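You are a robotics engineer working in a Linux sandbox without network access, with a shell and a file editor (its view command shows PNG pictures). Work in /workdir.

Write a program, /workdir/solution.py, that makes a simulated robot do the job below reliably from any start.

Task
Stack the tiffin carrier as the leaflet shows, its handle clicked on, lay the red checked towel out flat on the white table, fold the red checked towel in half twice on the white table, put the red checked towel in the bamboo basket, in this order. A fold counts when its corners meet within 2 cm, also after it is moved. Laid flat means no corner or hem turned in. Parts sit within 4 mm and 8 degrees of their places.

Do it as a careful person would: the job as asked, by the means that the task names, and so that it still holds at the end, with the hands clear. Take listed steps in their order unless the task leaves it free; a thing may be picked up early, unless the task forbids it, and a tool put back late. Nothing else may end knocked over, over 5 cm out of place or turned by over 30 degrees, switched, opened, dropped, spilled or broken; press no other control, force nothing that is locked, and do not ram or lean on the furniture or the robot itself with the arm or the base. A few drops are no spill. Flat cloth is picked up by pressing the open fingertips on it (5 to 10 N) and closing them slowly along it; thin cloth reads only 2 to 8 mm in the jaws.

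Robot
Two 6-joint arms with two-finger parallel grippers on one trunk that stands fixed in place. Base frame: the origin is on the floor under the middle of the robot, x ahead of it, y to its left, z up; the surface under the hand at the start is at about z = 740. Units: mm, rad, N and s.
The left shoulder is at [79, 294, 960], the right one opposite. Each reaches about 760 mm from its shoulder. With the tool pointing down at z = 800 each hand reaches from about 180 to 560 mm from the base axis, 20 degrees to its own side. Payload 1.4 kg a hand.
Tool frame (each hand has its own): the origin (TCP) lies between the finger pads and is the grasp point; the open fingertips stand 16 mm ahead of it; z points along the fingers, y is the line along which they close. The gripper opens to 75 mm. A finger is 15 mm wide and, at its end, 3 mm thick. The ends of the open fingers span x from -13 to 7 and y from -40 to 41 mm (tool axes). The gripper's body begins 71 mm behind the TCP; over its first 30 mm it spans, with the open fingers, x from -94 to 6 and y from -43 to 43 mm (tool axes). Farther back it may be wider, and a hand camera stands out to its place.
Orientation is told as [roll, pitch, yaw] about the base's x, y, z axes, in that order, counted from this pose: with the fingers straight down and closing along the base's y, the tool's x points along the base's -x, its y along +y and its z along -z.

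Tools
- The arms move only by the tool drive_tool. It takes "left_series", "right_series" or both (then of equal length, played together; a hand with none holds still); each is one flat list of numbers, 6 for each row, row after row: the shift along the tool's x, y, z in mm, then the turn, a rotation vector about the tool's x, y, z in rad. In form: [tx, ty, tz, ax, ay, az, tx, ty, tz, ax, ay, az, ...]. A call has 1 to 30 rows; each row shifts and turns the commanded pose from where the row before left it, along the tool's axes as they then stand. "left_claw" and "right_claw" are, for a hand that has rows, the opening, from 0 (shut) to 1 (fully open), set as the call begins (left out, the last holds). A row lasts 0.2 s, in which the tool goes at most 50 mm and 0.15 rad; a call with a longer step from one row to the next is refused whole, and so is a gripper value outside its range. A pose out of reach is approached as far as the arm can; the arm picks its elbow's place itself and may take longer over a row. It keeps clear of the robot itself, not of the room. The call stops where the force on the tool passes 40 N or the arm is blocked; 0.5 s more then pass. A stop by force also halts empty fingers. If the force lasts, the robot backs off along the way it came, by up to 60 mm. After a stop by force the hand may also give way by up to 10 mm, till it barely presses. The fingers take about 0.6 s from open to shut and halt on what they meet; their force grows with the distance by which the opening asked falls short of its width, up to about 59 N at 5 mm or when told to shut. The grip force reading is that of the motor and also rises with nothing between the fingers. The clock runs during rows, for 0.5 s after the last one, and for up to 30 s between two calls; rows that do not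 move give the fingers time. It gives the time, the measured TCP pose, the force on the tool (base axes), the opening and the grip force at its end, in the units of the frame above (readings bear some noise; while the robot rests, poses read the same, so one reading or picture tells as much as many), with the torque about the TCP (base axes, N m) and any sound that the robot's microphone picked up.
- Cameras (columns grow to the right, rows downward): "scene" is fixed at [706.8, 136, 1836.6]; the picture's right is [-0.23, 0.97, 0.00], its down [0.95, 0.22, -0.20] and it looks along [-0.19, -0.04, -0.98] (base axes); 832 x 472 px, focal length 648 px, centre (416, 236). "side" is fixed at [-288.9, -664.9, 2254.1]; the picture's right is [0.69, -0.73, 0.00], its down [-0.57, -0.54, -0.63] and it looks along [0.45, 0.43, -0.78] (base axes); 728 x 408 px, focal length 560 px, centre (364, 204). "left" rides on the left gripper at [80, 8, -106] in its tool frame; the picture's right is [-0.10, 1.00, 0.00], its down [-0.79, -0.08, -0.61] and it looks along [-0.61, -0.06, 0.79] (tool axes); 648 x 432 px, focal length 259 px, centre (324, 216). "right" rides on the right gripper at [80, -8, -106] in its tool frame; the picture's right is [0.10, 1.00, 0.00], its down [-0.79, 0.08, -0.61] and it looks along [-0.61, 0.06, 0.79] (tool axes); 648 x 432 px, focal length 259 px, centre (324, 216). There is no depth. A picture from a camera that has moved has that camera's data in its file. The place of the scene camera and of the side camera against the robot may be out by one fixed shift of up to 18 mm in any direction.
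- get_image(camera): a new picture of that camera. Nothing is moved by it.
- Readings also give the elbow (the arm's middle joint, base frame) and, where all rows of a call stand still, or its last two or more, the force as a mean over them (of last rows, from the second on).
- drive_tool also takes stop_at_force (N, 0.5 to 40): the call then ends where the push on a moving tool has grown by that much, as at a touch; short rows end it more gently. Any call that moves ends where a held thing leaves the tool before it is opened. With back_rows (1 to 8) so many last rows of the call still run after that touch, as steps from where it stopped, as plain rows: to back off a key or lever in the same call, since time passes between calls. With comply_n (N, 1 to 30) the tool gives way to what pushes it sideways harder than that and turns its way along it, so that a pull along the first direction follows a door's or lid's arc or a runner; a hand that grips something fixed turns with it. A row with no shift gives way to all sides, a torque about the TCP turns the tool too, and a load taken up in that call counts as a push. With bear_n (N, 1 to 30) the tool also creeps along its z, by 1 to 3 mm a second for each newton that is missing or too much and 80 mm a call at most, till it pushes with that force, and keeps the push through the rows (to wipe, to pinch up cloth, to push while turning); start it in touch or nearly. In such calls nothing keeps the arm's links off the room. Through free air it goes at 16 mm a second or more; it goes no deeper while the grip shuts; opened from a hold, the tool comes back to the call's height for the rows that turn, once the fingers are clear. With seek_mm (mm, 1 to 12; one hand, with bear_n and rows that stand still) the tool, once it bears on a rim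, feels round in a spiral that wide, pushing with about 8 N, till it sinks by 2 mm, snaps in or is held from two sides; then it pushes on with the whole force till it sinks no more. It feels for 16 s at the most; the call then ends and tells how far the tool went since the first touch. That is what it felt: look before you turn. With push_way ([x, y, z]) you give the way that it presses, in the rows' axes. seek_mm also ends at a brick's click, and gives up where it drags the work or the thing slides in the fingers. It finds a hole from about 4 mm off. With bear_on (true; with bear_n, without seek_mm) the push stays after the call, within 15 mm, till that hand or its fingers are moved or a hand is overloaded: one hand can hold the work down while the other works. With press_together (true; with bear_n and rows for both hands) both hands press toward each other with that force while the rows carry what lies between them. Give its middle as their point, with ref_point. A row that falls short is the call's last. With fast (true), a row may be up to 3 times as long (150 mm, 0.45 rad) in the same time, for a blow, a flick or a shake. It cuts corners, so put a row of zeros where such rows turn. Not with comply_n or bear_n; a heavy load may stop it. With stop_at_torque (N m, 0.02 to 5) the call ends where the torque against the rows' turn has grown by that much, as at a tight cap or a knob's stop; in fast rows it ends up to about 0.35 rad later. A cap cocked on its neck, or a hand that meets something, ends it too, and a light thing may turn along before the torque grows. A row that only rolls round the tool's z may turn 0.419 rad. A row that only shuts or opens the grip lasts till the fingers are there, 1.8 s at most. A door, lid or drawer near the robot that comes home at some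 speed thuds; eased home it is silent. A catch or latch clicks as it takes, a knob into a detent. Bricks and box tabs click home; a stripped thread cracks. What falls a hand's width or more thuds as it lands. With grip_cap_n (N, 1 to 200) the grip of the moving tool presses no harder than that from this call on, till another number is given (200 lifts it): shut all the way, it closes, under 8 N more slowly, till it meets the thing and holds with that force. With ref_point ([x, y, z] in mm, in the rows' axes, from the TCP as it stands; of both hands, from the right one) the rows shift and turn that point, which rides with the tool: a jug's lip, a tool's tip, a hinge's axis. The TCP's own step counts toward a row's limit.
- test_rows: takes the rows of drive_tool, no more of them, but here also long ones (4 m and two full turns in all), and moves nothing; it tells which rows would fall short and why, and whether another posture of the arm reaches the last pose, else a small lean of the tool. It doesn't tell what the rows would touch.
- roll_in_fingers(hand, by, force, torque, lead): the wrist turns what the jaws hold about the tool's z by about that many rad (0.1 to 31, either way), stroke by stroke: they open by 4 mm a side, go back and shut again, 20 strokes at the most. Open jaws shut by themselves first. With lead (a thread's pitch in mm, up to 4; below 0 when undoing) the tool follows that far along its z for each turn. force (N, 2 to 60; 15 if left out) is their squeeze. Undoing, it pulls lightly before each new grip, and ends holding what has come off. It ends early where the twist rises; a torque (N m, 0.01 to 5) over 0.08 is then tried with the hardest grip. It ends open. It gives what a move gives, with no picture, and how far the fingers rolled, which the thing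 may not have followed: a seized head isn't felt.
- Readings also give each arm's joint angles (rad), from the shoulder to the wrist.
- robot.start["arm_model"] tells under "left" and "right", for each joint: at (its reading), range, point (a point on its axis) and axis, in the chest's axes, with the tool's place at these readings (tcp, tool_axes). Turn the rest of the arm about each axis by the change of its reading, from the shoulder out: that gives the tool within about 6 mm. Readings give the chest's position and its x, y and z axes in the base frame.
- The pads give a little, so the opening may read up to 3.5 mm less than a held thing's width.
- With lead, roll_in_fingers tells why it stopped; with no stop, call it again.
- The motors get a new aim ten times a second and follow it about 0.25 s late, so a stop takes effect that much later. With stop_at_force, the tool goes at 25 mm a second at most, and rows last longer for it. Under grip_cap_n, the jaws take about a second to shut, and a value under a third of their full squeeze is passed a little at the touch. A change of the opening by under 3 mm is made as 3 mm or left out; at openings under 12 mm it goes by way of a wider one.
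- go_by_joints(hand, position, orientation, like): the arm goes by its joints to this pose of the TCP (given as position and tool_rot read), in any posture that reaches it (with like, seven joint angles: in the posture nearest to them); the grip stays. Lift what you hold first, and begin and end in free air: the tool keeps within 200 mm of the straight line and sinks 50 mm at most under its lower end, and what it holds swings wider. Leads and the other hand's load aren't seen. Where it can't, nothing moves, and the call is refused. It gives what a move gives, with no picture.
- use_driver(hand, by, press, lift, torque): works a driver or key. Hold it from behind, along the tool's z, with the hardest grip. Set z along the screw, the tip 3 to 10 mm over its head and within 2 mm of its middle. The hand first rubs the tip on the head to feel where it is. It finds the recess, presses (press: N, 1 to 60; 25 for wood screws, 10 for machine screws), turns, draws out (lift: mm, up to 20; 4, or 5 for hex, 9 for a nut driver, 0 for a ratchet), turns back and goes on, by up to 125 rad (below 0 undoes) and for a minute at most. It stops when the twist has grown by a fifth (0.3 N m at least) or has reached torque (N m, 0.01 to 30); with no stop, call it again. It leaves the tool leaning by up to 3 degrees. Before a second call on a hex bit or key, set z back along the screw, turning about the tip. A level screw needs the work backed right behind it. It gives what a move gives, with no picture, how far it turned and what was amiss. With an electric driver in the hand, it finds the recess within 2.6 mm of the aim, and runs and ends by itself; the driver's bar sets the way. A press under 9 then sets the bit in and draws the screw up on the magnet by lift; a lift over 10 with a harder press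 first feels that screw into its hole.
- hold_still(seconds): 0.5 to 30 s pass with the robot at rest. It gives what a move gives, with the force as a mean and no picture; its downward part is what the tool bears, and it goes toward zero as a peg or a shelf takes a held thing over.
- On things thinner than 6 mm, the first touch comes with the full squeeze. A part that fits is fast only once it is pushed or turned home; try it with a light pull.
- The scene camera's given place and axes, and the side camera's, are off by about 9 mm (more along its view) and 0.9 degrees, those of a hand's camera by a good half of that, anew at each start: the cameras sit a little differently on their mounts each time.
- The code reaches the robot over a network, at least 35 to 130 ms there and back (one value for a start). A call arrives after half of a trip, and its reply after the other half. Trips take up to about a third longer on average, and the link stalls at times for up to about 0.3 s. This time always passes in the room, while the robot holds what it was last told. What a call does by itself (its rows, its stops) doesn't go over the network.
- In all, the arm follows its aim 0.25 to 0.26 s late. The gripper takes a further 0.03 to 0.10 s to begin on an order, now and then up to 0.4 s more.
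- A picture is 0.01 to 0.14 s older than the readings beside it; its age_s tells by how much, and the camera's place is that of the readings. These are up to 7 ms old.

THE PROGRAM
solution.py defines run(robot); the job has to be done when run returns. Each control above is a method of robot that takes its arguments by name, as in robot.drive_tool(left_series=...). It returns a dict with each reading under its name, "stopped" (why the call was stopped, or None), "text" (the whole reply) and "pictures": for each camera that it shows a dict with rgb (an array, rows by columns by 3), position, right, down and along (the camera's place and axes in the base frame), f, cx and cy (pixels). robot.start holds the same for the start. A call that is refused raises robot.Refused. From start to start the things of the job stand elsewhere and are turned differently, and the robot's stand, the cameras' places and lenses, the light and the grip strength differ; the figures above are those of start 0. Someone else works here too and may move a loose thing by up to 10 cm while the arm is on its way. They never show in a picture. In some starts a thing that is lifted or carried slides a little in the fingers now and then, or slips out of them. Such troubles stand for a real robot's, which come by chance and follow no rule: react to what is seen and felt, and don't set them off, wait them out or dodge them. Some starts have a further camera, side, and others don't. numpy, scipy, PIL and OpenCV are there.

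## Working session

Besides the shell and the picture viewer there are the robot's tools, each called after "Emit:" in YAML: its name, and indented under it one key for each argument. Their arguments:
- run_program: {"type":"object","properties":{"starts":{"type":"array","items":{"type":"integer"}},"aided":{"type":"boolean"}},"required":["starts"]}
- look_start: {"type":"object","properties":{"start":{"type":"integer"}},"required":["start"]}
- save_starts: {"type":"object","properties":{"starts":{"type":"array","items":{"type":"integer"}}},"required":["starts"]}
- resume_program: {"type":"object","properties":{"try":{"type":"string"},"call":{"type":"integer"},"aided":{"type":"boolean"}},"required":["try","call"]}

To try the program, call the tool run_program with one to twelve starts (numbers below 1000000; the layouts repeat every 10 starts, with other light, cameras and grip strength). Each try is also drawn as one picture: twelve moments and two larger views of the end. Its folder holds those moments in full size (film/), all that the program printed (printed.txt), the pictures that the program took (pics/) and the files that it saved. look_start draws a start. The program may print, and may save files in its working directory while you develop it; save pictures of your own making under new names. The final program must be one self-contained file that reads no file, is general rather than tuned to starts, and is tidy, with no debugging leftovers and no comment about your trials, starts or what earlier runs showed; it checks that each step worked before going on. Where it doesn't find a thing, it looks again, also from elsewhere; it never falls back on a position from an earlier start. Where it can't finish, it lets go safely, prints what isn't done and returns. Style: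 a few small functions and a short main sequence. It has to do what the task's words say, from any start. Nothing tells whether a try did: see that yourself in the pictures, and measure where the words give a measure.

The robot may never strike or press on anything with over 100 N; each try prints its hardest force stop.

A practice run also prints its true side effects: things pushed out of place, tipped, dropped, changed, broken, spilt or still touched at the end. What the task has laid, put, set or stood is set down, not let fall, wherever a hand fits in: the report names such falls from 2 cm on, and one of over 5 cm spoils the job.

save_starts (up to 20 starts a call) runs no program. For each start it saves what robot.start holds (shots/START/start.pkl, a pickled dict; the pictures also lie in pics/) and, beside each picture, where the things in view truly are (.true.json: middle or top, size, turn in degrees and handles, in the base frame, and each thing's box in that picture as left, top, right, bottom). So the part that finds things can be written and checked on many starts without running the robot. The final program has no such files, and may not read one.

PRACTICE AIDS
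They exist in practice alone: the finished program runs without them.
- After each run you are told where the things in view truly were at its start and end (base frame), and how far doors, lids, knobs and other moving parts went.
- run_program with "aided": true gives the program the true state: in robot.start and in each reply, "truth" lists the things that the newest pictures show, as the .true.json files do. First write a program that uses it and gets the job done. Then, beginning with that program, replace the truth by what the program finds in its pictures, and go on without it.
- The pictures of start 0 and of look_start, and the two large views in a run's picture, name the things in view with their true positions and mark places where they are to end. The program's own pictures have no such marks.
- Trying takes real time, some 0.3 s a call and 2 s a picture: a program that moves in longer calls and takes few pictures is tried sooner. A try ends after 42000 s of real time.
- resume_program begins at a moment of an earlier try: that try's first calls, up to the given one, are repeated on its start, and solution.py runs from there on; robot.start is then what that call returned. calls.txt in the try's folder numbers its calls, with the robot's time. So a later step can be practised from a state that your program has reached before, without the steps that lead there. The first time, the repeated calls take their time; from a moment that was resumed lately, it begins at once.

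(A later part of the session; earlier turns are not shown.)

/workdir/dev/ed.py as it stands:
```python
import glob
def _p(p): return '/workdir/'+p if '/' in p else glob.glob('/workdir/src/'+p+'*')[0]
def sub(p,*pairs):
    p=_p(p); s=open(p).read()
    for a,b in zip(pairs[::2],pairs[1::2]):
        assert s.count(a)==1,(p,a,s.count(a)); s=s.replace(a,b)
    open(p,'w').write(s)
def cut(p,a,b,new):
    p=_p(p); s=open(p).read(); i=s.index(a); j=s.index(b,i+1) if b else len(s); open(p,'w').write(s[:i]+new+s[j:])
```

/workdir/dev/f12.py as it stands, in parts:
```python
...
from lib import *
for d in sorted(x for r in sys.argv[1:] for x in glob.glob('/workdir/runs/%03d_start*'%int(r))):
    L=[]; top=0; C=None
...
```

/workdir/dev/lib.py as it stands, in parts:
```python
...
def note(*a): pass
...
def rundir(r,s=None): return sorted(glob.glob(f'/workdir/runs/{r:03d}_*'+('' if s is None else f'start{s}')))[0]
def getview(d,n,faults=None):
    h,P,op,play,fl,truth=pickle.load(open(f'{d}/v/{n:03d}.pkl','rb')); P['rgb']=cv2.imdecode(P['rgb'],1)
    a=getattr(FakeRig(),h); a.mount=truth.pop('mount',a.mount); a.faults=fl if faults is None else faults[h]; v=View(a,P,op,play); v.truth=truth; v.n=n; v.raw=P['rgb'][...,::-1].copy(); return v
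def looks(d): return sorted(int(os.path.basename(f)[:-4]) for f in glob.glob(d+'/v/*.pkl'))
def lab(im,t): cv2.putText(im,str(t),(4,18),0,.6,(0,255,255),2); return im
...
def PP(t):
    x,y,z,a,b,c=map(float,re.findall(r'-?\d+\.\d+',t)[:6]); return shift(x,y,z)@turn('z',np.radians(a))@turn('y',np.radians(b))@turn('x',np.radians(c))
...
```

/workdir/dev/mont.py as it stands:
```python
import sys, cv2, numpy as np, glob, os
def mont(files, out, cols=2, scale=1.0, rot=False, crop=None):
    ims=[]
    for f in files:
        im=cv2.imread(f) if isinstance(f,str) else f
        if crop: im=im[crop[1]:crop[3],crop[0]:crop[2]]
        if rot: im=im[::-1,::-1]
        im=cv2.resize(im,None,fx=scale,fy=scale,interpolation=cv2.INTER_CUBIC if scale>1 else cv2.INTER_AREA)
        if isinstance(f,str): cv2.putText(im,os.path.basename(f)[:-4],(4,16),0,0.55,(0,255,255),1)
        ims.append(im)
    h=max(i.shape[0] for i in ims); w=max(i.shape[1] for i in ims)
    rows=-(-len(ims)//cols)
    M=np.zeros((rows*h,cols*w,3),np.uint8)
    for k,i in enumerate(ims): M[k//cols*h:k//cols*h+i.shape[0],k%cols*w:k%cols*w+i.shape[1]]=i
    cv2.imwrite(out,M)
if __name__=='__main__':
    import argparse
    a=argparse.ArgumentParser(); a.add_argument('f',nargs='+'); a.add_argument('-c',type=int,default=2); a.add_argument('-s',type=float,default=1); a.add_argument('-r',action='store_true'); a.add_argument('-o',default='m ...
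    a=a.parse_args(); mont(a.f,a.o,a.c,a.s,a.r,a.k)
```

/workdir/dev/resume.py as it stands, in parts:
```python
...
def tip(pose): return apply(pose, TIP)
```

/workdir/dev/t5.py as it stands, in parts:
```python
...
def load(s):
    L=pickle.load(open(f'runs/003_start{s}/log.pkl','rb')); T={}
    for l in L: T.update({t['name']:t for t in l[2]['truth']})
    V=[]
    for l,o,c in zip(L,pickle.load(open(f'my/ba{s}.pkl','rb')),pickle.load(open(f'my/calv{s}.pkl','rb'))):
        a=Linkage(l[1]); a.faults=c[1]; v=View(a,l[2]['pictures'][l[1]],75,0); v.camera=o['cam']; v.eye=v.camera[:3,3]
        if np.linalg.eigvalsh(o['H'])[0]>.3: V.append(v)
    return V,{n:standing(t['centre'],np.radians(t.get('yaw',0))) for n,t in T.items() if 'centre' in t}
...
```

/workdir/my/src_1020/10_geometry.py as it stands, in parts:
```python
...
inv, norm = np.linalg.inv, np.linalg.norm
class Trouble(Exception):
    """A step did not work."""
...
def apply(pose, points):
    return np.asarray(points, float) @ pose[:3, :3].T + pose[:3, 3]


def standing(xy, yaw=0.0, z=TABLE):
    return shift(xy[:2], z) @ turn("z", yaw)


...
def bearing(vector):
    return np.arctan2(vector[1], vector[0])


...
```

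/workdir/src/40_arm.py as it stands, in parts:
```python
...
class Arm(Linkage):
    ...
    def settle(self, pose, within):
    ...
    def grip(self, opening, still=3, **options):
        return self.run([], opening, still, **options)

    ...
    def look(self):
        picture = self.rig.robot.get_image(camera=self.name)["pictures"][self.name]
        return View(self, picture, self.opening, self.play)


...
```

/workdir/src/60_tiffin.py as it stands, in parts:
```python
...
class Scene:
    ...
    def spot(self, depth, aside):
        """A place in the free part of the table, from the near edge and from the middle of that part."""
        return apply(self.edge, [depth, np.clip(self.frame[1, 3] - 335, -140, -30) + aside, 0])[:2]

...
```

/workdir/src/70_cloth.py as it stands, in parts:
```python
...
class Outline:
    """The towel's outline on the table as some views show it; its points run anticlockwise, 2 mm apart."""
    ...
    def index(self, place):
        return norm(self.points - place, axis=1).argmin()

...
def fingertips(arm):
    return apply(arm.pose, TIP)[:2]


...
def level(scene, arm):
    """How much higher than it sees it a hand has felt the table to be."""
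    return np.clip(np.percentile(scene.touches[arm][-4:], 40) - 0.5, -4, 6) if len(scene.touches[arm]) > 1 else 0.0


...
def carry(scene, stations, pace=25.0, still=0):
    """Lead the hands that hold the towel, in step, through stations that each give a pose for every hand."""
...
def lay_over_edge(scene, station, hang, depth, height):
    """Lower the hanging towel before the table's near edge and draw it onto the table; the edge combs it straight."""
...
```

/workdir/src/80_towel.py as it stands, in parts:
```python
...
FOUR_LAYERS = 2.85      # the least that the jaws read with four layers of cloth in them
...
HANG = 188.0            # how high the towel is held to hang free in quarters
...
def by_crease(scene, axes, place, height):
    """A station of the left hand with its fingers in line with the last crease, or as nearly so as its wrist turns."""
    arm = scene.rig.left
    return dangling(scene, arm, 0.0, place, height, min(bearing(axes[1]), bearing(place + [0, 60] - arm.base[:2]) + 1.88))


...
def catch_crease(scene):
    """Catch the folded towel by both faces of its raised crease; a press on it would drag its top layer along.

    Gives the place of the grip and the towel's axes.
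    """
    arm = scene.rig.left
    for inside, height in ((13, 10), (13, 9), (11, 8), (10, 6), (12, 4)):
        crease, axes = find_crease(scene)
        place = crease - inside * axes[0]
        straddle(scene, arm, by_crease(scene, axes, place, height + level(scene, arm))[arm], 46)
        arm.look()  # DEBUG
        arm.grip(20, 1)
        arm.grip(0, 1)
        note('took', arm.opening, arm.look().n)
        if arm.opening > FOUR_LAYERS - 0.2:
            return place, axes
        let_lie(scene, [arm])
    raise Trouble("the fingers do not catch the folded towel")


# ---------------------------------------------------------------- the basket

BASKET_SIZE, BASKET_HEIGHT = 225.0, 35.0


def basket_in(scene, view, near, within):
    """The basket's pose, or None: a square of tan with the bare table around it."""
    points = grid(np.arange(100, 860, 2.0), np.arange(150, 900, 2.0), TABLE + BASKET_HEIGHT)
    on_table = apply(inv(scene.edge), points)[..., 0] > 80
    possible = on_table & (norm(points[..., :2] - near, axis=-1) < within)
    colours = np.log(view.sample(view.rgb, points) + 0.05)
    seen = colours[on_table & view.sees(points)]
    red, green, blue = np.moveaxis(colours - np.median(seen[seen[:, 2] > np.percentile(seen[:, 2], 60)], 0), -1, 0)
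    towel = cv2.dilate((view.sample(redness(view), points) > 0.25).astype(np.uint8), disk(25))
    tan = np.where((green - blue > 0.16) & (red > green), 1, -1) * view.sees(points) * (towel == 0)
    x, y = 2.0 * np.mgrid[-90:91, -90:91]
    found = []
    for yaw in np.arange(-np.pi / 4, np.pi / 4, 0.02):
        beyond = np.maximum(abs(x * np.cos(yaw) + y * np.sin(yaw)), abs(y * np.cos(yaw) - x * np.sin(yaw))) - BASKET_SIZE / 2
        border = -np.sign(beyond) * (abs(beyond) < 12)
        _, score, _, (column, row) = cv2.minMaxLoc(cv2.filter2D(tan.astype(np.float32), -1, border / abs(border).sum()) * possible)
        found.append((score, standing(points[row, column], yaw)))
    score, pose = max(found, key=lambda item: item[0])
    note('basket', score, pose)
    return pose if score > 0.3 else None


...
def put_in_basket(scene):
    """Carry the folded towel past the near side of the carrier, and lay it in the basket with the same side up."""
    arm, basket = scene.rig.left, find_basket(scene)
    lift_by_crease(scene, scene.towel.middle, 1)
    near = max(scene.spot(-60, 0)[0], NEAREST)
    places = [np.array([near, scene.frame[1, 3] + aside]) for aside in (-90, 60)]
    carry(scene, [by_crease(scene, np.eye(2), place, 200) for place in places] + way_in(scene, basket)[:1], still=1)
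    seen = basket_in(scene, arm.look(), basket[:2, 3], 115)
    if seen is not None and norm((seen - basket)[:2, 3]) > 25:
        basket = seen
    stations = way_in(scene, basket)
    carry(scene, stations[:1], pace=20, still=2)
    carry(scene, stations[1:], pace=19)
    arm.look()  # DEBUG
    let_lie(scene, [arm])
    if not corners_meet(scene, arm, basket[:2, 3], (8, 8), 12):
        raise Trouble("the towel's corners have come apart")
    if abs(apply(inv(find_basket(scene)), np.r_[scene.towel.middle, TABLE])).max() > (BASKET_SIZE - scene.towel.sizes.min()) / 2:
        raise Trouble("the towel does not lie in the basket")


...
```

```bash
cd /workdir/dev; python3 f10.py 80; cut -c1-130 ../runs/080_start65/log.txt | awk '/^took/{p=1} p' | grep -v "^   look" | head -64
```

```text
080:65@0 
    w3.5 H -4,-5,3 > D15 1,1 7,10 13,4 z8 | D15 1,2 7,11 13,5 z7 [166,163 s19 c80 a3,2] > D14 1,1 5,7 12,2 z8 
    t3.5 H -7,-8,-5 > D9 -1,2 1,6 1,5 z8 > D9 0,2 2,5 1,5 z8 
    t5.1 H -10,-9,-2 > D10 -2,3 0,4 4,-3 z9 > D10 -1,3 1,4 5,-3 z9 
    t4.9 H -9,-9,-2 > D9 0,2 3,2 4,-1 z8 > D9 0,2 3,2 4,-1 z8 
    t4.6 H -9,-8,-2 > D9 -1,2 2,1 4,-4 z8 > D10 -1,2 1,1 4,-4 z9 
    t4.6 H -9,-8,-1 
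took 3.50 625
LANDED
   . 626 l t873 n16 <353.7 42.1 934.4 | y74.2 p-0.4 r0.9> F [-0.4,1.4,-1.1] op 3.50
      TRUE red checked towel ([[349,4,779],[388,-1,772],[370,5,771],[359,1,771]],08,948)
      TRUE red checked towel ([[362,4,779],[406,3,774],[386,6,771],[374,1,772]],08,948)
   . 629 l t876 n11 <200.2 106.4 941.1 | y64.3 p-0.0 r-0.6> F [1.1,-1.4,0.0] op 3.50
      TRUE red checked towel ([[199,71,786],[239,63,781],[220,71,778],[210,69,778]],07,956)
   . 630 l t882 n26 <453.9 97.4 751.5 | y86.8 p0.1 r0.3> F [-3.1,1.2,1.5] op 3.50
      TRUE red checked towel ([[320,26,749],[322,31,741],[322,32,743],[320,29,744]],0.25,765)
   . 631 l t883 n1 <458.4 100.9 750.0 | y88.3 p0.1 r0.2> F [-1.8,0.3,1.4] op 3.50
      TRUE red checked towel ([[327,24,748],[328,29,741],[329,30,743],[327,26,744]],0.25,763)
   . 632 l t884 n1 <459.5 101.4 748.2 | y88.9 p0.2 r-0.0> F [0.8,-0.7,2.7] op 3.50
      TRUE red checked towel ([[328,24,749],[329,29,741],[329,30,743],[327,26,744]],0.25,762)
LANDED
   . 633 l t890 n4 <460.8 103.4 747.9 | y89.6 p-0.1 r-0.0> F [-1.1,0.6,0.2] op 12.20
      TRUE red checked towel ([[328,24,749],[329,29,741],[330,29,743],[328,26,744]],0.25,759)
LANDED
   . 635 l t896 n1 <461.5 103.4 747.3 | y89.6 p-0.1 r-0.1> F [-0.6,0.0,0.5] op 5.10
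      TRUE red checked towel ([[329,24,750],[330,29,741],[330,30,743],[328,26,744]],0.25,762)
took 5.10 636
   . 637 l t900 n16 <371.5 105.5 932.1 | y84.7 p-0.2 r0.5> F [-1.5,0.8,-1.5] op 4.90
      TRUE red checked towel ([[376,61,776],[411,56,770],[395,63,766],[378,63,767]],08,943)
      TRUE red checked towel ([[388,71,775],[439,74,773],[416,73,766],[395,76,765]],08,943)
   . 640 l t903 n12 <196.9 51.1 941.6 | y53.6 p0.0 r-0.3> F [0.1,-0.7,0.6] op 4.90
      TRUE red checked towel ([[184,17,785],[213,-9,782],[202,7,776],[191,18,776]],07,954)
   . 641 l t909 n26 <456.3 44.6 753.8 | y80.9 p-0.1 r-0.2> F [-3.7,1.5,0.2] op 4.90
      TRUE red checked towel ([[315,-12,750],[319,-14,741],[316,-8,742],[313,-9,743]],0.25,766)
   . 642 l t910 n1 <460.3 46.9 751.3 | y82.0 p0.0 r-0.4> F [0.8,-0.1,0.4] op 4.90
      TRUE red checked towel ([[319,-13,750],[323,-15,741],[320,-9,742],[318,-10,743]],0.25,764)
   . 643 l t910 n1 <459.9 48.1 749.0 | y82.2 p0.2 r-0.1> F [0.6,-0.1,0.0] op 4.90
      TRUE red checked towel ([[320,-13,750],[324,-16,741],[320,-9,742],[318,-10,743]],0.25,764)
LANDED
   . 644 l t912 n4 <459.4 48.4 747.4 | y82.2 p0.1 r0.1> F [-0.3,0.1,0.7] op 11.90
      TRUE red checked towel ([[319,-13,750],[324,-16,741],[320,-9,742],[318,-10,743]],0.25,758)
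LANDED
   . 646 l t918 n1 <459.3 48.4 747.7 | y82.2 p0.1 r0.2> F [-1.8,0.2,1.0] op 4.90
      TRUE red checked towel ([[319,-13,750],[324,-16,741],[320,-9,742],[318,-10,743]],0.25,761)
took 4.90 647
   . 648 l t922 n16 <370.3 50.1 933.0 | y76.4 p-0.2 r0.8> F [3.7,-2.2,-0.8] op 4.90
      TRUE red checked towel ([[368,12,775],[402,-4,770],[387,6,766],[373,13,767]],07,944)
      TRUE red checked towel ([[376,13,775],[430,7,773],[407,11,766],[384,17,766]],07,944)
   . 651 l t925 n12 <200.0 103.7 940.3 | y64.1 p0.1 r-0.6> F [0.4,-0.4,0.4] op 4.60
      TRUE red checked towel ([[195,67,783],[230,44,781],[215,56,775],[200,68,775]],07,952)
   . 652 l t931 n26 <456.6 101.3 752.3 | y87.6 p0.0 r-0.1> F [-6.1,0.9,0.9] op 4.90
      TRUE red checked towel ([[317,35,749],[321,33,741],[320,37,742],[317,37,743]],0.24,764)
   . 653 l t932 n1 <458.8 101.8 749.4 | y88.6 p-0.1 r0.2> F [-2.9,1.3,0.0] op 4.90
      TRUE red checked towel ([[319,34,749],[323,33,741],[322,36,742],[319,36,743]],0.24,762)
LANDED
   . 654 l t933 n4 <459.6 101.9 749.6 | y88.6 p-0.0 r0.2> F [0.1,0.4,0.8] op 11.90
      TRUE red checked towel ([[319,34,749],[323,33,741],[322,36,742],[319,36,743]],0.25,760)
LANDED
   . 656 l t939 n1 <459.9 101.8 749.8 | y88.6 p-0.0 r0.1> F [-0.2,-0.7,0.9] op 4.60
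      TRUE red checked towel ([[320,34,749],[323,33,741],[322,36,742],[319,36,743]],0.24,760)
took 4.60 657
   . 658 l t943 n16 <370.4 105.1 932.2 | y84.7 p-0.1 r0.4> F [-0.6,0.5,-1.4] op 4.60
      TRUE red checked towel ([[373,60,773],[409,50,770],[398,56,766],[380,63,765]],07,942)
      TRUE red checked towel ([[380,64,773],[433,63,771],[413,63,765],[389,66,764]],07,942)
   . 661 l t946 n12 <199.8 49.8 939.3 | y54.2 p-0.3 r-0.2> F [0.5,0.1,0.0] op 4.60
      TRUE red checked towel ([[184,20,780],[209,-10,777],[198,1,773],[190,15,772]],07,951)
   . 662 l t952 n26 <453.4 43.4 754.4 | y80.7 p0.0 r-0.0> F [-4.4,2.6,0.3] op 4.60
      TRUE red checked towel ([[310,-10,749],[314,-13,741],[311,-8,742],[309,-7,743]],0.25,765)
   . 663 l t953 n1 <457.5 47.4 750.5 | y81.6 p0.1 r-0.2> F [-1.9,0.6,0.3] op 4.60
      TRUE red checked towel ([[315,-11,749],[319,-15,741],[317,-10,742],[314,-9,743]],0.25,763)
LANDED
```

```bash
cd /workdir/dev; cat > e.py <<'EOF'
from ed import *
sub('80_towel','''    raise Trouble("the fingers do not catch the folded towel")

''','''    raise Trouble("the fingers do not catch the folded towel")


def lift_by_crease(scene, place, axes):
    way = (-15, 70), (-55, 135), (-90, HANG + 12)
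    carry(scene, [by_crease(scene, axes, place + ahead * axes[0], height) for ahead, height in way], pace=15)
    scene.rig.left.look()  # DEBUG


def even_out(scene):
    """Lay down the towel that hangs by its last crease, and let its layers settle between the open fingers before they close again.

    Gives the place of the grip and the towel's axes.
    """
    def station(depth, height):
        return by_crease(scene, np.eye(2), scene.spot(depth, 130), height)

    arm = scene.rig.left
    lay_over_edge(scene, station, HANG + 10, 160, 10)
    arm.settle(station(160, 8.5 + level(scene, arm))[arm], 2)
    arm.grip(12, 8)
    note('LANDED', arm.look().n)
    arm.grip(0, 1)
    note('took', arm.opening, arm.look().n)
    if arm.opening < FOUR_LAYERS - 0.2:
        raise Trouble("the fingers do not catch the folded towel")
    return fingertips(arm), np.eye(2)

''','''    lift_by_crease(scene, scene.towel.middle, 1)
''','''    lift_by_crease(scene, *catch_crease(scene))
    lift_by_crease(scene, *even_out(scene))
''')
EOF
python3 e.py; cat lib.py | head -60; cat t73.py t74.py; grep -n "^walk" ../runs/073_start117/log.txt ../runs/073_start108/log.txt
```

```text
import glob,pickle,sys,time,json,os
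os.environ['OPENBLAS_NUM_THREADS']='1'
for _f in sorted(glob.glob('/workdir/src/*.py')): exec(compile(open(_f).read(),_f,'exec'))
from mont import mont
np.set_printoptions(precision=2,suppress=True,linewidth=170)
def bgr(x,g=150): return np.clip(x[...,::-1]*g,0,255).astype(np.uint8).copy()
def note(*a): pass
class FakeRig:
    def __init__(s):
        s.readings=pickle.load(open('/workdir/shots/0/start.pkl','rb')); s.left,s.right=s.arms=Arm(s,'left'),Arm(s,'right')
def rundir(r,s=None): return sorted(glob.glob(f'/workdir/runs/{r:03d}_*'+('' if s is None else f'start{s}')))[0]
def getview(d,n,faults=None):
    h,P,op,play,fl,truth=pickle.load(open(f'{d}/v/{n:03d}.pkl','rb')); P['rgb']=cv2.imdecode(P['rgb'],1)
    a=getattr(FakeRig(),h); a.mount=truth.pop('mount',a.mount); a.faults=fl if faults is None else faults[h]; v=View(a,P,op,play); v.truth=truth; v.n=n; v.raw=P['rgb'][...,::-1].copy(); return v
def looks(d): return sorted(int(os.path.basename(f)[:-4]) for f in glob.glob(d+'/v/*.pkl'))
def lab(im,t): cv2.putText(im,str(t),(4,18),0,.6,(0,255,255),2); return im
def dots(im,v,X,col=(0,255,255),k=1):
    for p in v.pixels(X).reshape(-1,2): cv2.circle(im,tuple(np.clip(np.round((p+.5)*k-.5),-99,9999).astype(int)),1,col,-1)
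import re
def PP(t):
    x,y,z,a,b,c=map(float,re.findall(r'-?\d+\.\d+',t)[:6]); return shift(x,y,z)@turn('z',np.radians(a))@turn('y',np.radians(b))@turn('x',np.radians(c))
def rigid(A,B):
    a,b=A.mean(0),B.mean(0); H=(A-a).T@(B-b); th=np.arctan2(H[0,1]-H[1,0],H[0,0]+H[1,1]); return shift(b,0)@turn('z',th)@shift(-a,0)
def surveyed(r,s):
    """calibrated survey views, gauge (mine->truth), truth"""
    d=rundir(r,s); f=f'/workdir/my/cal_{r}_{s}.pkl'; N=looks(d)[:11]
    if not os.path.exists(f):
        V=[getview(d,n) for n in N]; rig=FakeRig()
        for v in V: v.arm=getattr(rig,v.arm.name)
        tips=[(W[0],fingertip_pixels(W)) for W in (V[:5],V[5:])]
        for _ in range(2):
            S=[(v,find_tiers(v)) for v in V]; calibrate(rig.arms,S,tips)
        C=np.array([np.median([rim_centre(v,t[k],TABLE+RIM_HEIGHT) for v,t in S if k in t],0)[:2] for k in TIERS])
        pickle.dump(({a.name:a.faults for a in rig.arms},rigid(C,np.array([V[-1].truth[k]['centre'][:2] for k in TIERS]))),open(f,'wb'))
    F,G=pickle.load(open(f,'rb')); V=[getview(d,n,F) for n in N]
    return V,G,V[-1].truth
SETS=[(7,0),(8,1),(8,2),(8,3),(7,4),(8,5),(8,6),(8,7),(8,8),(8,9)]
def gauge_of(d):
    L=open(d+'/log.txt').read().split('\n'); lk=None
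    for l in L:
        if l.startswith('   look'): lk=int(l.split()[1])
        if l.startswith('survey'): break
    sv=[PP(t) for t in re.findall('<.*?>',l)][:4]; v=getview(d,lk)
    return rigid(np.array([p[:2,3] for p in sv]),np.array([v.truth[k]['centre'][:2] for k in ('tiffin frame',)+TIERS]))
def held_views(r,s):
    d=rundir(r,s); G=gauge_of(d); out=[]; k=-1; name=''; prev=None
    for l in open(d+'/log.txt'):
        if l.startswith('nominal'): k+=1; name=TIERS[k]; prev=PP(l)@DOWN
        if l.startswith('take'): name=l[5:].split(' left')[0].split(' right')[0]; prev=PP(l)@DOWN
        if l.startswith('   look'): n=int(l.split()[1])
        if l.startswith('held'):
            g=PP(l)@DOWN; v=getview(d,n); v.arm.held=Tier('a',0) if 'tier' in name else Lid('l',0); v.arm.hold=g
            v.torques=v.arm.weight_torques(v.angles+v.arm.faults[:6]); v.place(v.arm.faults); out.append((name,v,prev,g,G)); prev=g
    return out
def scene_of(r,s,name='state*.pkl'):
    S=pickle.load(open(sorted(glob.glob(rundir(r,s)+'/'+name))[-1],'rb')); scene=Scene(FakeRig())
    for arm,f,m in zip(scene.rig.arms,S['faults'],S['mounts']): arm.faults,arm.mount=f,m
    scene.frame,scene.edge=S['frame'],S['edge']; scene.mounted,scene.loose=scene.loose,[]
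    for part in scene.mounted: part.pose=raised(scene.frame,part.seat)
    return scene
# replay of the packet check over stored views
from lib import *
R=[]
for d in sorted(glob.glob('/workdir/runs/0*_start*')):
    if int(d.split('/')[-1][:3])<int(sys.argv[1]) or not os.path.exists(d+'/log.txt'): continue
    step=''; edge=None
    for l in open(d+'/log.txt'):
        if 'TRUE red' in l: C=np.array(eval(l[l.index('(')+1:l.index(']]')+2]))
        if l.startswith('towel'): far=[int(n) for n in l.split()[1].split(',')]
        if l.startswith('STEP'): step=l.split()[1]
        if l.startswith('FOLD') and step in('fold_again','put_in_basket'):
            try:
                V=[getview(d,n) for n in far]; S=pickle.load(open(sorted(glob.glob(d+'/state*.pkl'))[0],'rb'))
                o=Outline(V,S['edge'],8 if step=='fold_again' else 12); b=o.box(); reg,sk=o.checks(b)
            except Exception as e: continue
            R.append(dict(d=d,far=far,step=step,C=C,D=cdist(C,C).max(),sizes=b.sizes,stray=b.stray,reg=reg,sk=sk,mid=b.middle,axes=b.axes,q=b.corners[1].quality))
pickle.dump(R,open('/workdir/my/packets.pkl','wb'))
from lib import *
R=pickle.load(open('/workdir/my/packets.pkl','rb'))
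for step in('fold_again','put_in_basket'):
    M=collections.Counter()
    for r in sorted(R,key=lambda r:r['D']):
        if r['step']!=step: continue
        ok=abs(r['sizes']-STRIPE*8-[2.5,-.5]).max()<7.5 and r['stray']<25 and r['reg']>.68 and abs(r['sk']-[.01,.005]).max()<.036
        M[(bool(r['D']<=20),bool(ok))]+=1
        if ok!=(r['D']<=20): print(step[:4],r['d'].split('/')[-1],r['far'][-1],'D%.0f'%r['D'],np.ptp(r['C'],axis=0),'ok' if ok else 'rej',r['sizes'].round(),'s%d c%.2f q%.2f'%(r['stray'],r['reg'],r['q']),(100*r['sk']).round())
    print(step,'(good,accepted)',dict(M))
../runs/073_start117/log.txt:1056:walk 3.80 646
../runs/073_start117/log.txt:1068:walk 3.80 653
../runs/073_start117/log.txt:1078:walk 3.80 658
../runs/073_start108/log.txt:1375:walk 3.30 840
../runs/073_start108/log.txt:1384:walk 3.30 845
../runs/073_start108/log.txt:1393:walk 3.30 850
```

```bash
cd /workdir/dev; cat > t80.py <<'EOF'
from lib import *
I=[]
for s,N in ((117,(641,646,658)),(108,(835,840,850))):
    d=rundir(73,s); L=looks(d)
    for n in N:
        n=min(L,key=lambda k:abs(k-n)); I.append(lab(getview(d,n).raw,f'{s}:{n}'))
mont(I,'/workdir/my/a.png',3,0.7)
EOF
python3 t80.py; awk '/^STEP fold_again/{p=1} p' ../runs/073_start117/log.txt | head -64 | cut -c1-125 | grep -v "^   look"
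```

```text
STEP fold_again
   . 631 r t771 n5 <503.0 -88.4 791.9 | y1.5 p-20.3 r0.4> F [2.0,0.4,0.7] op 62.20
   . 632 r t772 n2 <501.3 -92.8 757.5 | y1.1 p-19.6 r-0.3> F [0.2,1.5,0.9] op 62.20
   . 633 r t774 n3 <504.0 -93.2 745.5 | y0.6 p-20.4 r0.1> F [2.4,2.6,1.2] op 62.20
      TRUE red checked towel ([[351,81,741],[347,79,743],[355,-254,742],[358,-254,741]],0.52,753)
   . 634 r t774 n1 <502.0 -94.3 742.3 | y0.6 p-20.4 r0.1> F [-2.7,-0.9,2.4] op 62.20
   . 635 r t775 n1 <499.4 -95.6 743.1 | y0.7 p-19.6 r-0.2> F [-0.6,-0.4,-0.1] op 62.20
   . 636 r t776 n1 <501.6 -94.8 745.6 | y0.7 p-19.9 r-0.1> F [-1.8,-0.4,0.1] op 62.20
   . 637 r t777 n4 <498.4 -96.3 740.5 | y0.9 p-19.1 r-0.4> F [1.2,-0.5,8.4] op 62.10
   . 639 r t783 n3 <496.7 -98.1 740.4 | y0.8 p-18.7 r-0.9> F [0.0,0.4,9.1] op 5.50
      TRUE red checked towel ([[368,79,741],[365,77,743],[377,-252,742],[378,-253,741]],0.47,763)
   . 640 r t784 n4 <499.5 -97.1 742.9 | y0.8 p-19.2 r-0.5> F [3.0,1.7,1.2] op 2.90
      TRUE red checked towel ([[371,78,741],[368,76,743],[379,-250,742],[380,-251,741]],0.47,765)
gather right <501.2 -93.9 761.5 | y0.8 p-20.1 r0.0> 62 2.90 641
   . 642 r t786 n4 <503.8 -94.7 773.0 | y0.6 p-19.9 r-0.1> F [5.1,1.9,-2.2] op 2.90
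      TRUE red checked towel ([[375,75,741],[372,73,743],[387,-241,742],[388,-242,741]],0.45,790)
   . 643 r t787 n1 <503.6 -94.2 772.7 | y0.5 p-20.0 r-0.0> F [0.9,0.0,0.2] op 25.80
      TRUE red checked towel ([[375,75,741],[372,72,743],[387,-241,742],[388,-242,741]],0.45,775)
   . 644 r t788 n4 <480.2 -93.6 753.3 | y1.2 p-20.0 r0.1> F [1.9,1.5,-0.6] op 25.80
      TRUE red checked towel ([[375,75,741],[372,72,743],[387,-241,742],[388,-242,741]],0.45,774)
   . 645 r t789 n1 <480.2 -93.6 753.3 | y1.2 p-20.0 r0.1> F [0.9,0.2,-0.9] op 3.80
      TRUE red checked towel ([[375,75,741],[372,73,743],[395,-228,743],[396,-230,741]],0.43,775)
walk 3.80 646
   . 647 r t790 n3 <477.7 -94.9 775.8 | y1.1 p-20.2 r0.2> F [0.4,0.2,-1.0] op 3.80
      TRUE red checked towel ([[378,72,741],[375,70,743],[395,-227,743],[396,-229,741]],0.42,796)
   . 648 r t791 n1 <477.8 -94.8 775.7 | y0.8 p-20.2 r0.2> F [2.0,0.7,0.0] op 25.80
      TRUE red checked towel ([[378,73,741],[375,70,743],[395,-227,743],[396,-229,741]],0.42,785)
   . 649 r t793 n4 <455.1 -94.9 756.3 | y0.9 p-20.1 r-0.3> F [0.6,-0.1,0.1] op 25.80
      TRUE red checked towel ([[378,73,741],[375,70,743],[395,-227,743],[396,-229,741]],0.42,784)
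   . 650 r t793 n1 <456.9 -93.5 755.9 | y0.8 p-20.6 r0.1> F [3.6,2.4,-1.1] op 25.80
   . 651 r t794 n1 <455.4 -94.4 755.0 | y0.8 p-20.4 r-0.0> F [-0.9,-0.5,-0.4] op 25.80
   . 652 r t795 n1 <455.0 -94.5 755.0 | y0.8 p-20.3 r-0.0> F [0.1,-0.5,0.0] op 3.80
      TRUE red checked towel ([[378,73,741],[375,70,743],[393,-221,743],[394,-223,741]],0.41,787)
walk 3.80 653
   . 654 r t796 n3 <451.3 -96.0 769.8 | y0.9 p-19.3 r-0.6> F [2.5,1.8,-1.3] op 3.80
      TRUE red checked towel ([[379,71,741],[376,68,743],[392,-222,743],[393,-224,741]],0.41,800)
   . 655 r t797 n1 <451.9 -95.5 769.9 | y1.0 p-19.3 r-0.4> F [0.5,0.0,-1.2] op 25.80
      TRUE red checked towel ([[379,71,741],[376,69,743],[392,-222,743],[393,-224,741]],0.41,786)
   . 656 r t798 n3 <433.1 -95.4 758.8 | y0.7 p-20.2 r0.0> F [1.7,0.9,-0.5] op 25.80
      TRUE red checked towel ([[379,71,741],[376,69,743],[392,-222,743],[393,-224,741]],0.41,785)
   . 657 r t799 n1 <433.1 -95.4 758.7 | y0.7 p-20.2 r0.0> F [0.8,-0.2,0.5] op 3.80
      TRUE red checked towel ([[379,71,741],[376,69,743],[389,-218,742],[390,-219,741]],0.4,790)
walk 3.80 658
   . 659 r t803 n13 <430.9 -90.2 930.6 | y0.5 p-6.3 r0.2> F [0.2,0.2,0.0] op 3.80
      TRUE red checked towel ([[364,-89,765],[366,-73,770],[359,-86,806],[363,-83,797]],07,956)
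      TRUE red checked towel ([[364,-90,765],[365,-76,770],[359,-86,806],[362,-84,797]],07,956)
   . 661 r t806 n16 <220.1 43.8 928.6 | y89.2 p-5.7 r0.3> F [-0.8,-0.4,0.3] op 3.80
      TRUE red checked towel ([[215,-14,763],[202,-13,770],[213,-18,805],[210,-13,796]],08,956)
   . 662 r t812 n23 <444.6 57.7 755.5 | y91.3 p-6.3 r-6.4> F [-5.4,-6.0,2.2] op 3.80
      TRUE red checked towel ([[300,-20,727],[299,-21,736],[346,-24,741],[331,-23,742]],0.24,789)
   . 663 r t813 n1 <445.5 58.2 753.6 | y91.3 p-6.6 r-6.6> F [0.3,1.2,0.4] op 19.60
      TRUE red checked towel ([[299,-20,728],[299,-21,735],[346,-24,741],[331,-23,743]],0.25,778)
   . 664 r t814 n6 <449.4 58.5 860.1 | y92.2 p-9.1 r-10.0> F [1.7,1.5,-0.3] op 19.60
      TRUE red checked towel ([[299,-20,728],[299,-21,735],[345,-24,741],[330,-23,743]],0.28,758)
LANDED
   . 665 r t816 n6 <453.2 60.2 984.5 | y94.1 p-16.5 r-19.2> F [-3.9,-2.9,-2.0] op 19.60
   . 666 r t820 n16 <273.2 -398.0 982.2 | y-23.7 p-0.1 r-0.4> F [1.0,0.6,-0.1] op 19.60
   . 667 l t822 n9 <333.3 87.5 993.1 | y-36.1 p-8.7 r-0.0> F [-3.1,2.1,-2.1] op 0.00
```

View /workdir/my/a.png

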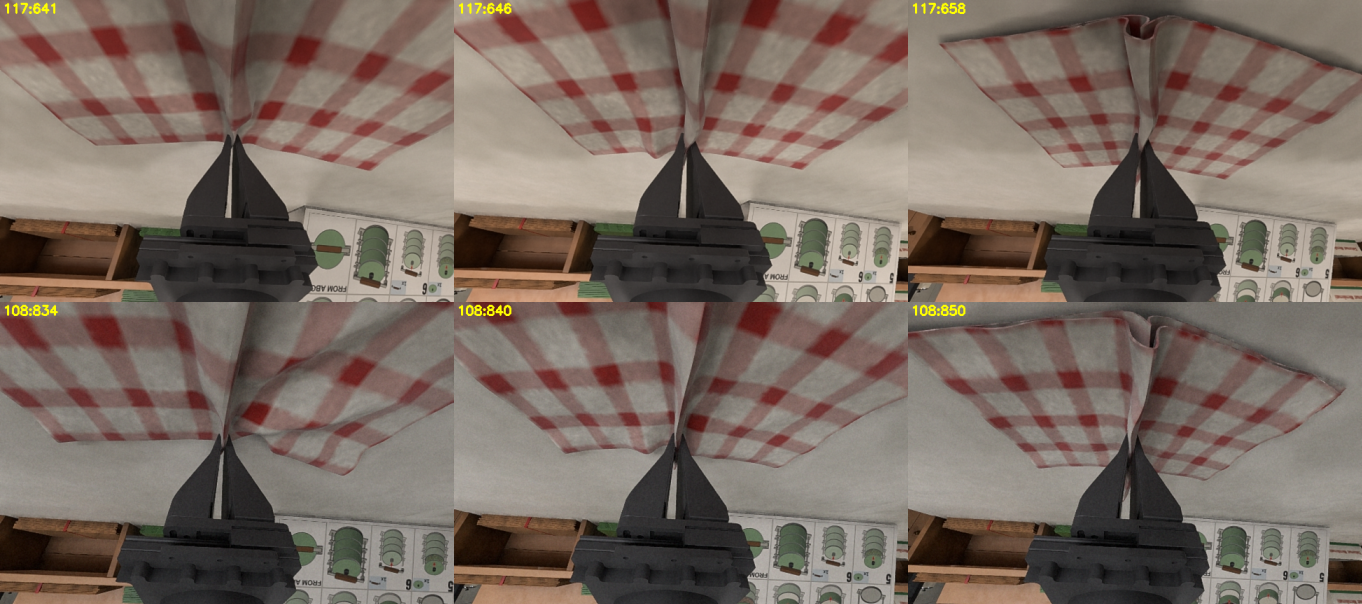

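```bash
cd /workdir/dev; cat > t81.py <<'EOF'
# ridge: asymmetry of the strip's ends by stage (truth), as seen, vs hang
from lib import *
R=[]
for d in sorted(x for r in sys.argv[1:] for x in glob.glob('/workdir/runs/%03d_start*'%int(r))):
    on=False
    for l in open(d+'/log.txt'):
        if l.startswith('   . '): n=l.split()[1]; tip=PP(l[l.index('<'):])
        if 'TRUE red' in l: C=np.array(eval(l[l.index('(')+1:l.index(']]')+2]))
        if l.startswith('STEP') or l.startswith('TROUBLE'):
            if on: R.append((99,d[-12:].replace('_start',':'),n,' '.join(st),'fail'))
            on='STEP fold_again' in l
            if on: o=np.argsort(C[:,1]); Rr=sorted(o[:2],key=lambda k:-C[k,2]); Lf=sorted(o[2:],key=lambda k:-C[k,2]); order=[Lf[0],Lf[1],Rr[1],Rr[0]]; C0=C; st=[]
        if on and (l.startswith('walk') or l.startswith('gather')):
            m=(C-C0)[order,1]; st.append('%s%s:%d/%d'%(l[0],l.split()[-2][:3],m[0]+m[3],m[1]+m[2])); last=int(l.split()[-1]); tl=tip
        if on and l.startswith('   look') and tip[2,3]>900 and st:
            H=C[order[1:],2]-C[order[0],2]; on=False
            S=pickle.load(open(sorted(glob.glob(d+'/state*.pkl'))[0],'rb')); v=getview(d,last); o=Outline([v],S['edge'],4)
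            P=apply(inv(standing(tl[:2,3],bearing(tl[:2,0]),0)),np.c_[o.points,0*o.points[:,0]])[~o.cut_off]
            P=P[abs(P[:,0])<25]; a,b=P[P[:,1]>60,1],P[P[:,1]<-60,1]
            R.append((H[2]+H[1]-H[0],d[-12:].replace('_start',':'),n,' '.join(st),'H',H,'seen %.0f %.0f sum %.0f'%(np.median(a),np.median(b),np.median(a)+np.median(b))))
for r in sorted(R,key=lambda r:r[0]): print(*r[1:])
EOF
python3 t81.py 64 66 71 73 2>&1 | cut -c1-150
```

```text
071:102 1213 w1.9:-3/-5 g3.2:-33/-35 w3.2:-35/-39 w3.8:-32/-44 w3.2:-26/-45 H [ -8 -69 -44] seen 122 -157 sum -35
/071:99 924 w2.3:-4/-4 g2.3:-7/-7 w3.4:-13/-15 w3.4:-10/-14 w3.0:-26/-30 H [ -4 -44 -39] seen 117 -142 sum -25
071:102 2311 g2.6:4/3 w2.9:1/3 w2.9:-4/10 w2.6:-15/2 w2.9:-30/-14 H [-34 -35 -33] seen 129 -148 sum -18
/064:75 641 g2.9:0/-1 w2.7:-2/-3 w2.9:8/-3 w1.9:5/-7 H [ -3 -31  -2] seen 135 -149 sum -14
/066:96 860 g5.3:-1/1 w3.4:-1/1 w3.4:-3/0 w3.4:-3/0 H [ -4 -15  -9] seen 137 -145 sum -8
071:104 1854 g3.4:-7/-6 w3.6:-11/-10 w3.4:-10/-8 w3.1:-6/-5 H [-12 -21 -11] seen 133 -133 sum 0
/064:81 576 g7.6:-7/-3 w3.4:-3/2 w3.1:-8/3 w3.1:-4/5 H [-22 -26 -15] seen 135 -136 sum -0
/071:98 1858 g4.9:1/0 w3.4:0/-1 w3.4:-7/-7 w3.4:-3/-2 H [-10 -21  -7] seen 142 -137 sum 5
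/066:92 1586 g2.6:-1/-2 w3.5:-4/-4 w3.5:-5/-5 w3.5:-12/-10 H [-12 -17  -9] seen 129 -130 sum -1
073:124 1201 g5.1:0/0 w3.5:2/1 w3.5:-6/-7 w3.9:0/-1 H [-16 -18 -12] seen 138 -133 sum 5
/066:90 1799 g3.2:9/1 w3.2:2/-6 w3.2:7/-2 w3.2:1/-9 H [-15 -17 -11] seen 139 -136 sum 3
073:116 1260 w2.5:-1/-2 g4.5:4/3 w3.8:2/3 w3.8:6/7 w3.5:-7/-5 H [-14 -19  -6] seen 138 -137 sum 1
071:104 1513 g5.0:0/0 w3.6:-3/-2 w3.6:-1/1 w3.6:-2/0 H [ -8 -13  -5] seen 139 -133 sum 6
071:106 965 g3.2:1/2 w3.6:3/5 w3.2:-3/0 w3.2:1/1 H [-13 -18  -5] seen 135 -135 sum -0
/066:89 1226 w2.2:-7/-8 g2.7:-9/-8 w3.0:-9/-8 w3.4:-3/-2 w3.4:0/1 H [ -5 -17   4] seen 136 -137 sum -1
071:102 789 g5.4:-1/-2 w3.2:-2/-2 w3.5:-4/-3 w3.5:-4/-2 H [ -9 -12  -5] seen 136 -133 sum 3
/064:80 584 g2.5:-1/-3 w3.4:5/0 w3.4:8/4 w3.4:13/6 H [ -8 -12  -3] seen 140 -128 sum 11
/066:88 719 g4.3:-1/1 w3.4:-2/1 w3.7:-3/1 w3.4:-8/-1 H [-10 -11  -5] seen 142 -137 sum 5
/066:91 633 w2.2:-6/-4 g2.9:-13/-12 w3.5:-10/-7 w3.2:-7/-5 w3.5:-13/-9 H [ -7 -10  -3] seen 140 -139 sum 1
071:101 1031 g3.5:0/1 w3.4:-5/-1 w3.7:-5/-2 w3.6:-2/1 H [ -7 -12  -1] seen 141 -130 sum 12
071:101 1684 g3.7:-8/-3 w3.4:-5/0 w3.4:-10/-4 w3.4:-9/-4 H [-12 -15  -3] seen 128 -132 sum -4
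/066:95 635 w2.3:0/0 g2.3:0/0 w3.4:5/4 w3.4:0/0 w3.4:1/2 H [ -8 -11  -2] seen 125 -131 sum -6
/066:90 772 g3.6:0/-2 w3.2:-4/-2 w2.8:-2/4 w3.2:-20/-8 w3.2:-14/-4 H [-14 -13  -5] seen 140 -133 sum 6
/071:99 2006 g3.8:4/3 w3.8:3/1 w3.4:2/0 w3.4:5/0 H [-16 -16  -4] seen 136 -129 sum 7
073:112 1059 g3.8:-2/-1 w3.6:-6/-3 w3.4:3/4 w3.6:-7/-5 H [ -6 -10   0] seen 138 -140 sum -1
071:101 3524 g4.6:-4/-4 w3.4:-3/-4 w3.6:-5/-3 w3.6:-13/-10 H [-17 -16  -4] seen 134 -133 sum 1
073:109 939 w2.4:-5/-3 g3.0:-7/-6 w3.8:-4/-4 w3.5:-3/-3 w3.5:1/2 H [ -8 -12   1] seen 138 -136 sum 2
/066:94 560 g4.6:3/4 w3.7:2/4 w3.9:1/3 w3.9:-1/1 H [-7 -6 -3] seen 138 -135 sum 3
071:101 3001 g3.6:-1/-3 w3.5:-4/-5 w3.5:-4/-5 w3.5:-8/-10 H [-11 -11  -2] seen 133 -134 sum -1
071:102 2832 g3.8:-1/0 w2.9:0/-1 w3.2:-2/-2 w3.2:14/6 H [-11 -12  -1] seen 140 -135 sum 4
073:114 696 g3.3:2/1 w3.6:-3/-3 w3.6:-7/-8 w3.6:-6/-6 H [-8 -8 -2] seen 136 -131 sum 5
/066:89 1664 g3.2:-3/-1 w3.4:-4/-3 w3.5:0/3 w3.5:-1/1 H [-4 -8  3] seen 138 -135 sum 3
071:104 582 g4.2:-4/-5 w3.6:-6/-6 w3.6:-5/-4 w3.4:-7/-6 H [-9 -9 -1] seen 140 -134 sum 6
071:107 802 g4.2:-1/-1 w3.3:-4/-4 w3.3:-5/-6 w3.6:-4/-5 H [-13 -11  -3] seen 134 -131 sum 2
073:108 851 g2.9:-6/-3 w3.3:-2/-1 w3.3:-4/-2 w3.3:1/5 H [-12 -12  -1] seen 137 -133 sum 5
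073:124 593 g4.3:-2/-1 w3.5:-5/-5 w3.9:-8/-8 w3.9:-8/-7 H [-8 -7 -2] seen 142 -136 sum 6
073:126 1374 g2.9:1/2 w3.6:3/5 w3.6:-1/4 w3.6:-1/4 H [-12 -11  -2] seen 141 -142 sum -1
/064:79 592 w2.5:-3/-1 g4.4:-10/-8 w3.4:-3/0 w3.6:-7/-3 w3.4:1/9 H [ -8 -11   3] seen 138 -140 sum -1
/066:88 2124 g2.8:-6/-2 w3.4:-3/0 w3.4:-3/3 w3.1:-1/4 H [-13 -15   2] seen 146 -132 sum 14
073:111 1191 g5.2:-3/-3 w3.5:-4/-3 w3.3:-8/-5 w3.3:-3/0 H [-14 -11  -3] seen 140 -138 sum 2
071:105 681 g2.5:6/5 w3.2:0/-1 w3.4:5/4 w3.4:1/-1 H [-11 -11   1] seen 128 -127 sum 0
/066:89 2060 g3.8:-2/-1 w3.4:-5/-2 w3.5:-1/2 w3.5:0/4 H [-4 -7  5] seen 136 -132 sum 4
/066:96 1225 g2.7:-1/-1 w3.4:-1/0 w3.8:1/4 w3.4:-3/1 H [-9 -9  2] seen 139 -142 sum -2
071:103 875 g2.8:-3/-1 w3.1:-5/-2 w3.2:-6/-1 w3.1:1/8 H [-12 -12   2] seen 138 -135 sum 2
073:126 826 g4.1:-1/-1 w3.4:0/0 w3.6:-1/0 w3.6:1/1 H [-6 -4  0] seen 146 -139 sum 7
071:104 1047 g3.1:-1/1 w3.9:-2/0 w3.9:-5/-2 w3.9:-4/-2 H [-5 -5  3] seen 142 -131 sum 11
073:116 646 g4.0:1/-1 w3.5:10/7 w3.5:6/4 w3.5:10/8 H [-8 -7  2] seen 145 -132 sum 13
/064:87 637 g2.7:1/-1 w3.2:5/4 w3.5:0/-2 w3.5:1/0 H [-11  -9   2] seen 138 -139 sum -1
/066:88 1146 g3.1:0/1 w3.4:-4/-1 w3.4:-1/2 w3.4:-3/0 H [-10  -9   3] seen 146 -131 sum 14
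071:106 1884 g4.0:0/1 w3.2:-2/1 w3.6:-2/2 w3.6:-2/3 H [-4 -3  3] seen 138 -139 sum -1
071:100 1315 g3.4:-3/-2 w3.4:-4/-4 w3.4:1/-1 w3.4:-3/-5 H [-10  -9   4] seen 136 -137 sum -1
071:106 614 w2.2:0/0 g3.6:4/2 w3.6:-2/-3 w3.6:1/1 w3.6:3/4 H [-9 -7  3] seen 137 -135 sum 2
071:106 1466 w2.5:3/1 g2.9:11/9 w3.2:9/6 w3.2:5/3 w3.6:-1/-3 H [-10  -7   3] seen 139 -135 sum 5
/066:97 565 g4.4:2/1 w3.4:0/-1 w3.4:12/9 w3.7:11/6 H [-10  -7   4] seen 138 -132 sum 5
/066:96 2273 g4.6:2/1 w3.4:1/2 w3.4:-5/-4 w3.4:-4/-2 H [-7 -4  5] seen 132 -137 sum -5
/071:99 1635 g2.3:3/-1 w3.0:6/0 w3.4:5/-1 w3.0:9/-2 H [-17  -8  -1] seen 139 -134 sum 5
071:102 1670 g3.8:-4/-4 w3.5:-9/-6 w3.5:-1/1 w3.5:-12/-9 H [-8 -5  6] seen 135 -134 sum 1
/066:96 1731 g4.6:1/2 w3.8:-2/1 w3.4:1/2 w3.4:-1/0 H [-7 -3 24] seen 132 -134 sum -2
/066:88 1718 g2.8:-4/-5 w1.6:3/1 w1.9:4/3 w1.9:7/3 w1.9:7/3 w1.6:12/3 w1.9:12/3 H [-6 -7 32] seen 160 -147 sum 13
/071:98 569 w2.3:1/0 g3.4:9/10 w5.3:10/11 w3.0:16/19 w3.0:23/24 H [-2 22 29] seen 152 -124 sum 28
073:115 1817 g3.4:1/-7 w3.1:13/0 w3.1:14/-5 w3.1:16/0 H [15 27 41] seen 131 -124 sum 7
/066:90 1218 g2.8:-2/-1 w4.8:-5/-4 w3.6:6/0 w3.2:4/-4 H [-6 13 38] seen 142 -132 sum 11
073:117 659 g2.9:1/0 w3.8:20/18 w3.8:24/23 w3.8:26/25 H [-5 27 36] seen 147 -119 sum 28
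/071:98 1353 g3.4:2/1 w3.8:6/5 w3.4:29/25 w3.4:29/27 H [-7 30 39] seen 160 -119 sum 41
071:100 635 g3.0:3/0 w2.3:4/2 w2.5:4/2 fail
073:111 684 g1.9:1/3 w1.9:4/5 w2.0:4/5 fail
073:114 1305 g3.6:1/1 w2.0:-1/-1 w2.6:0/1 fail
```

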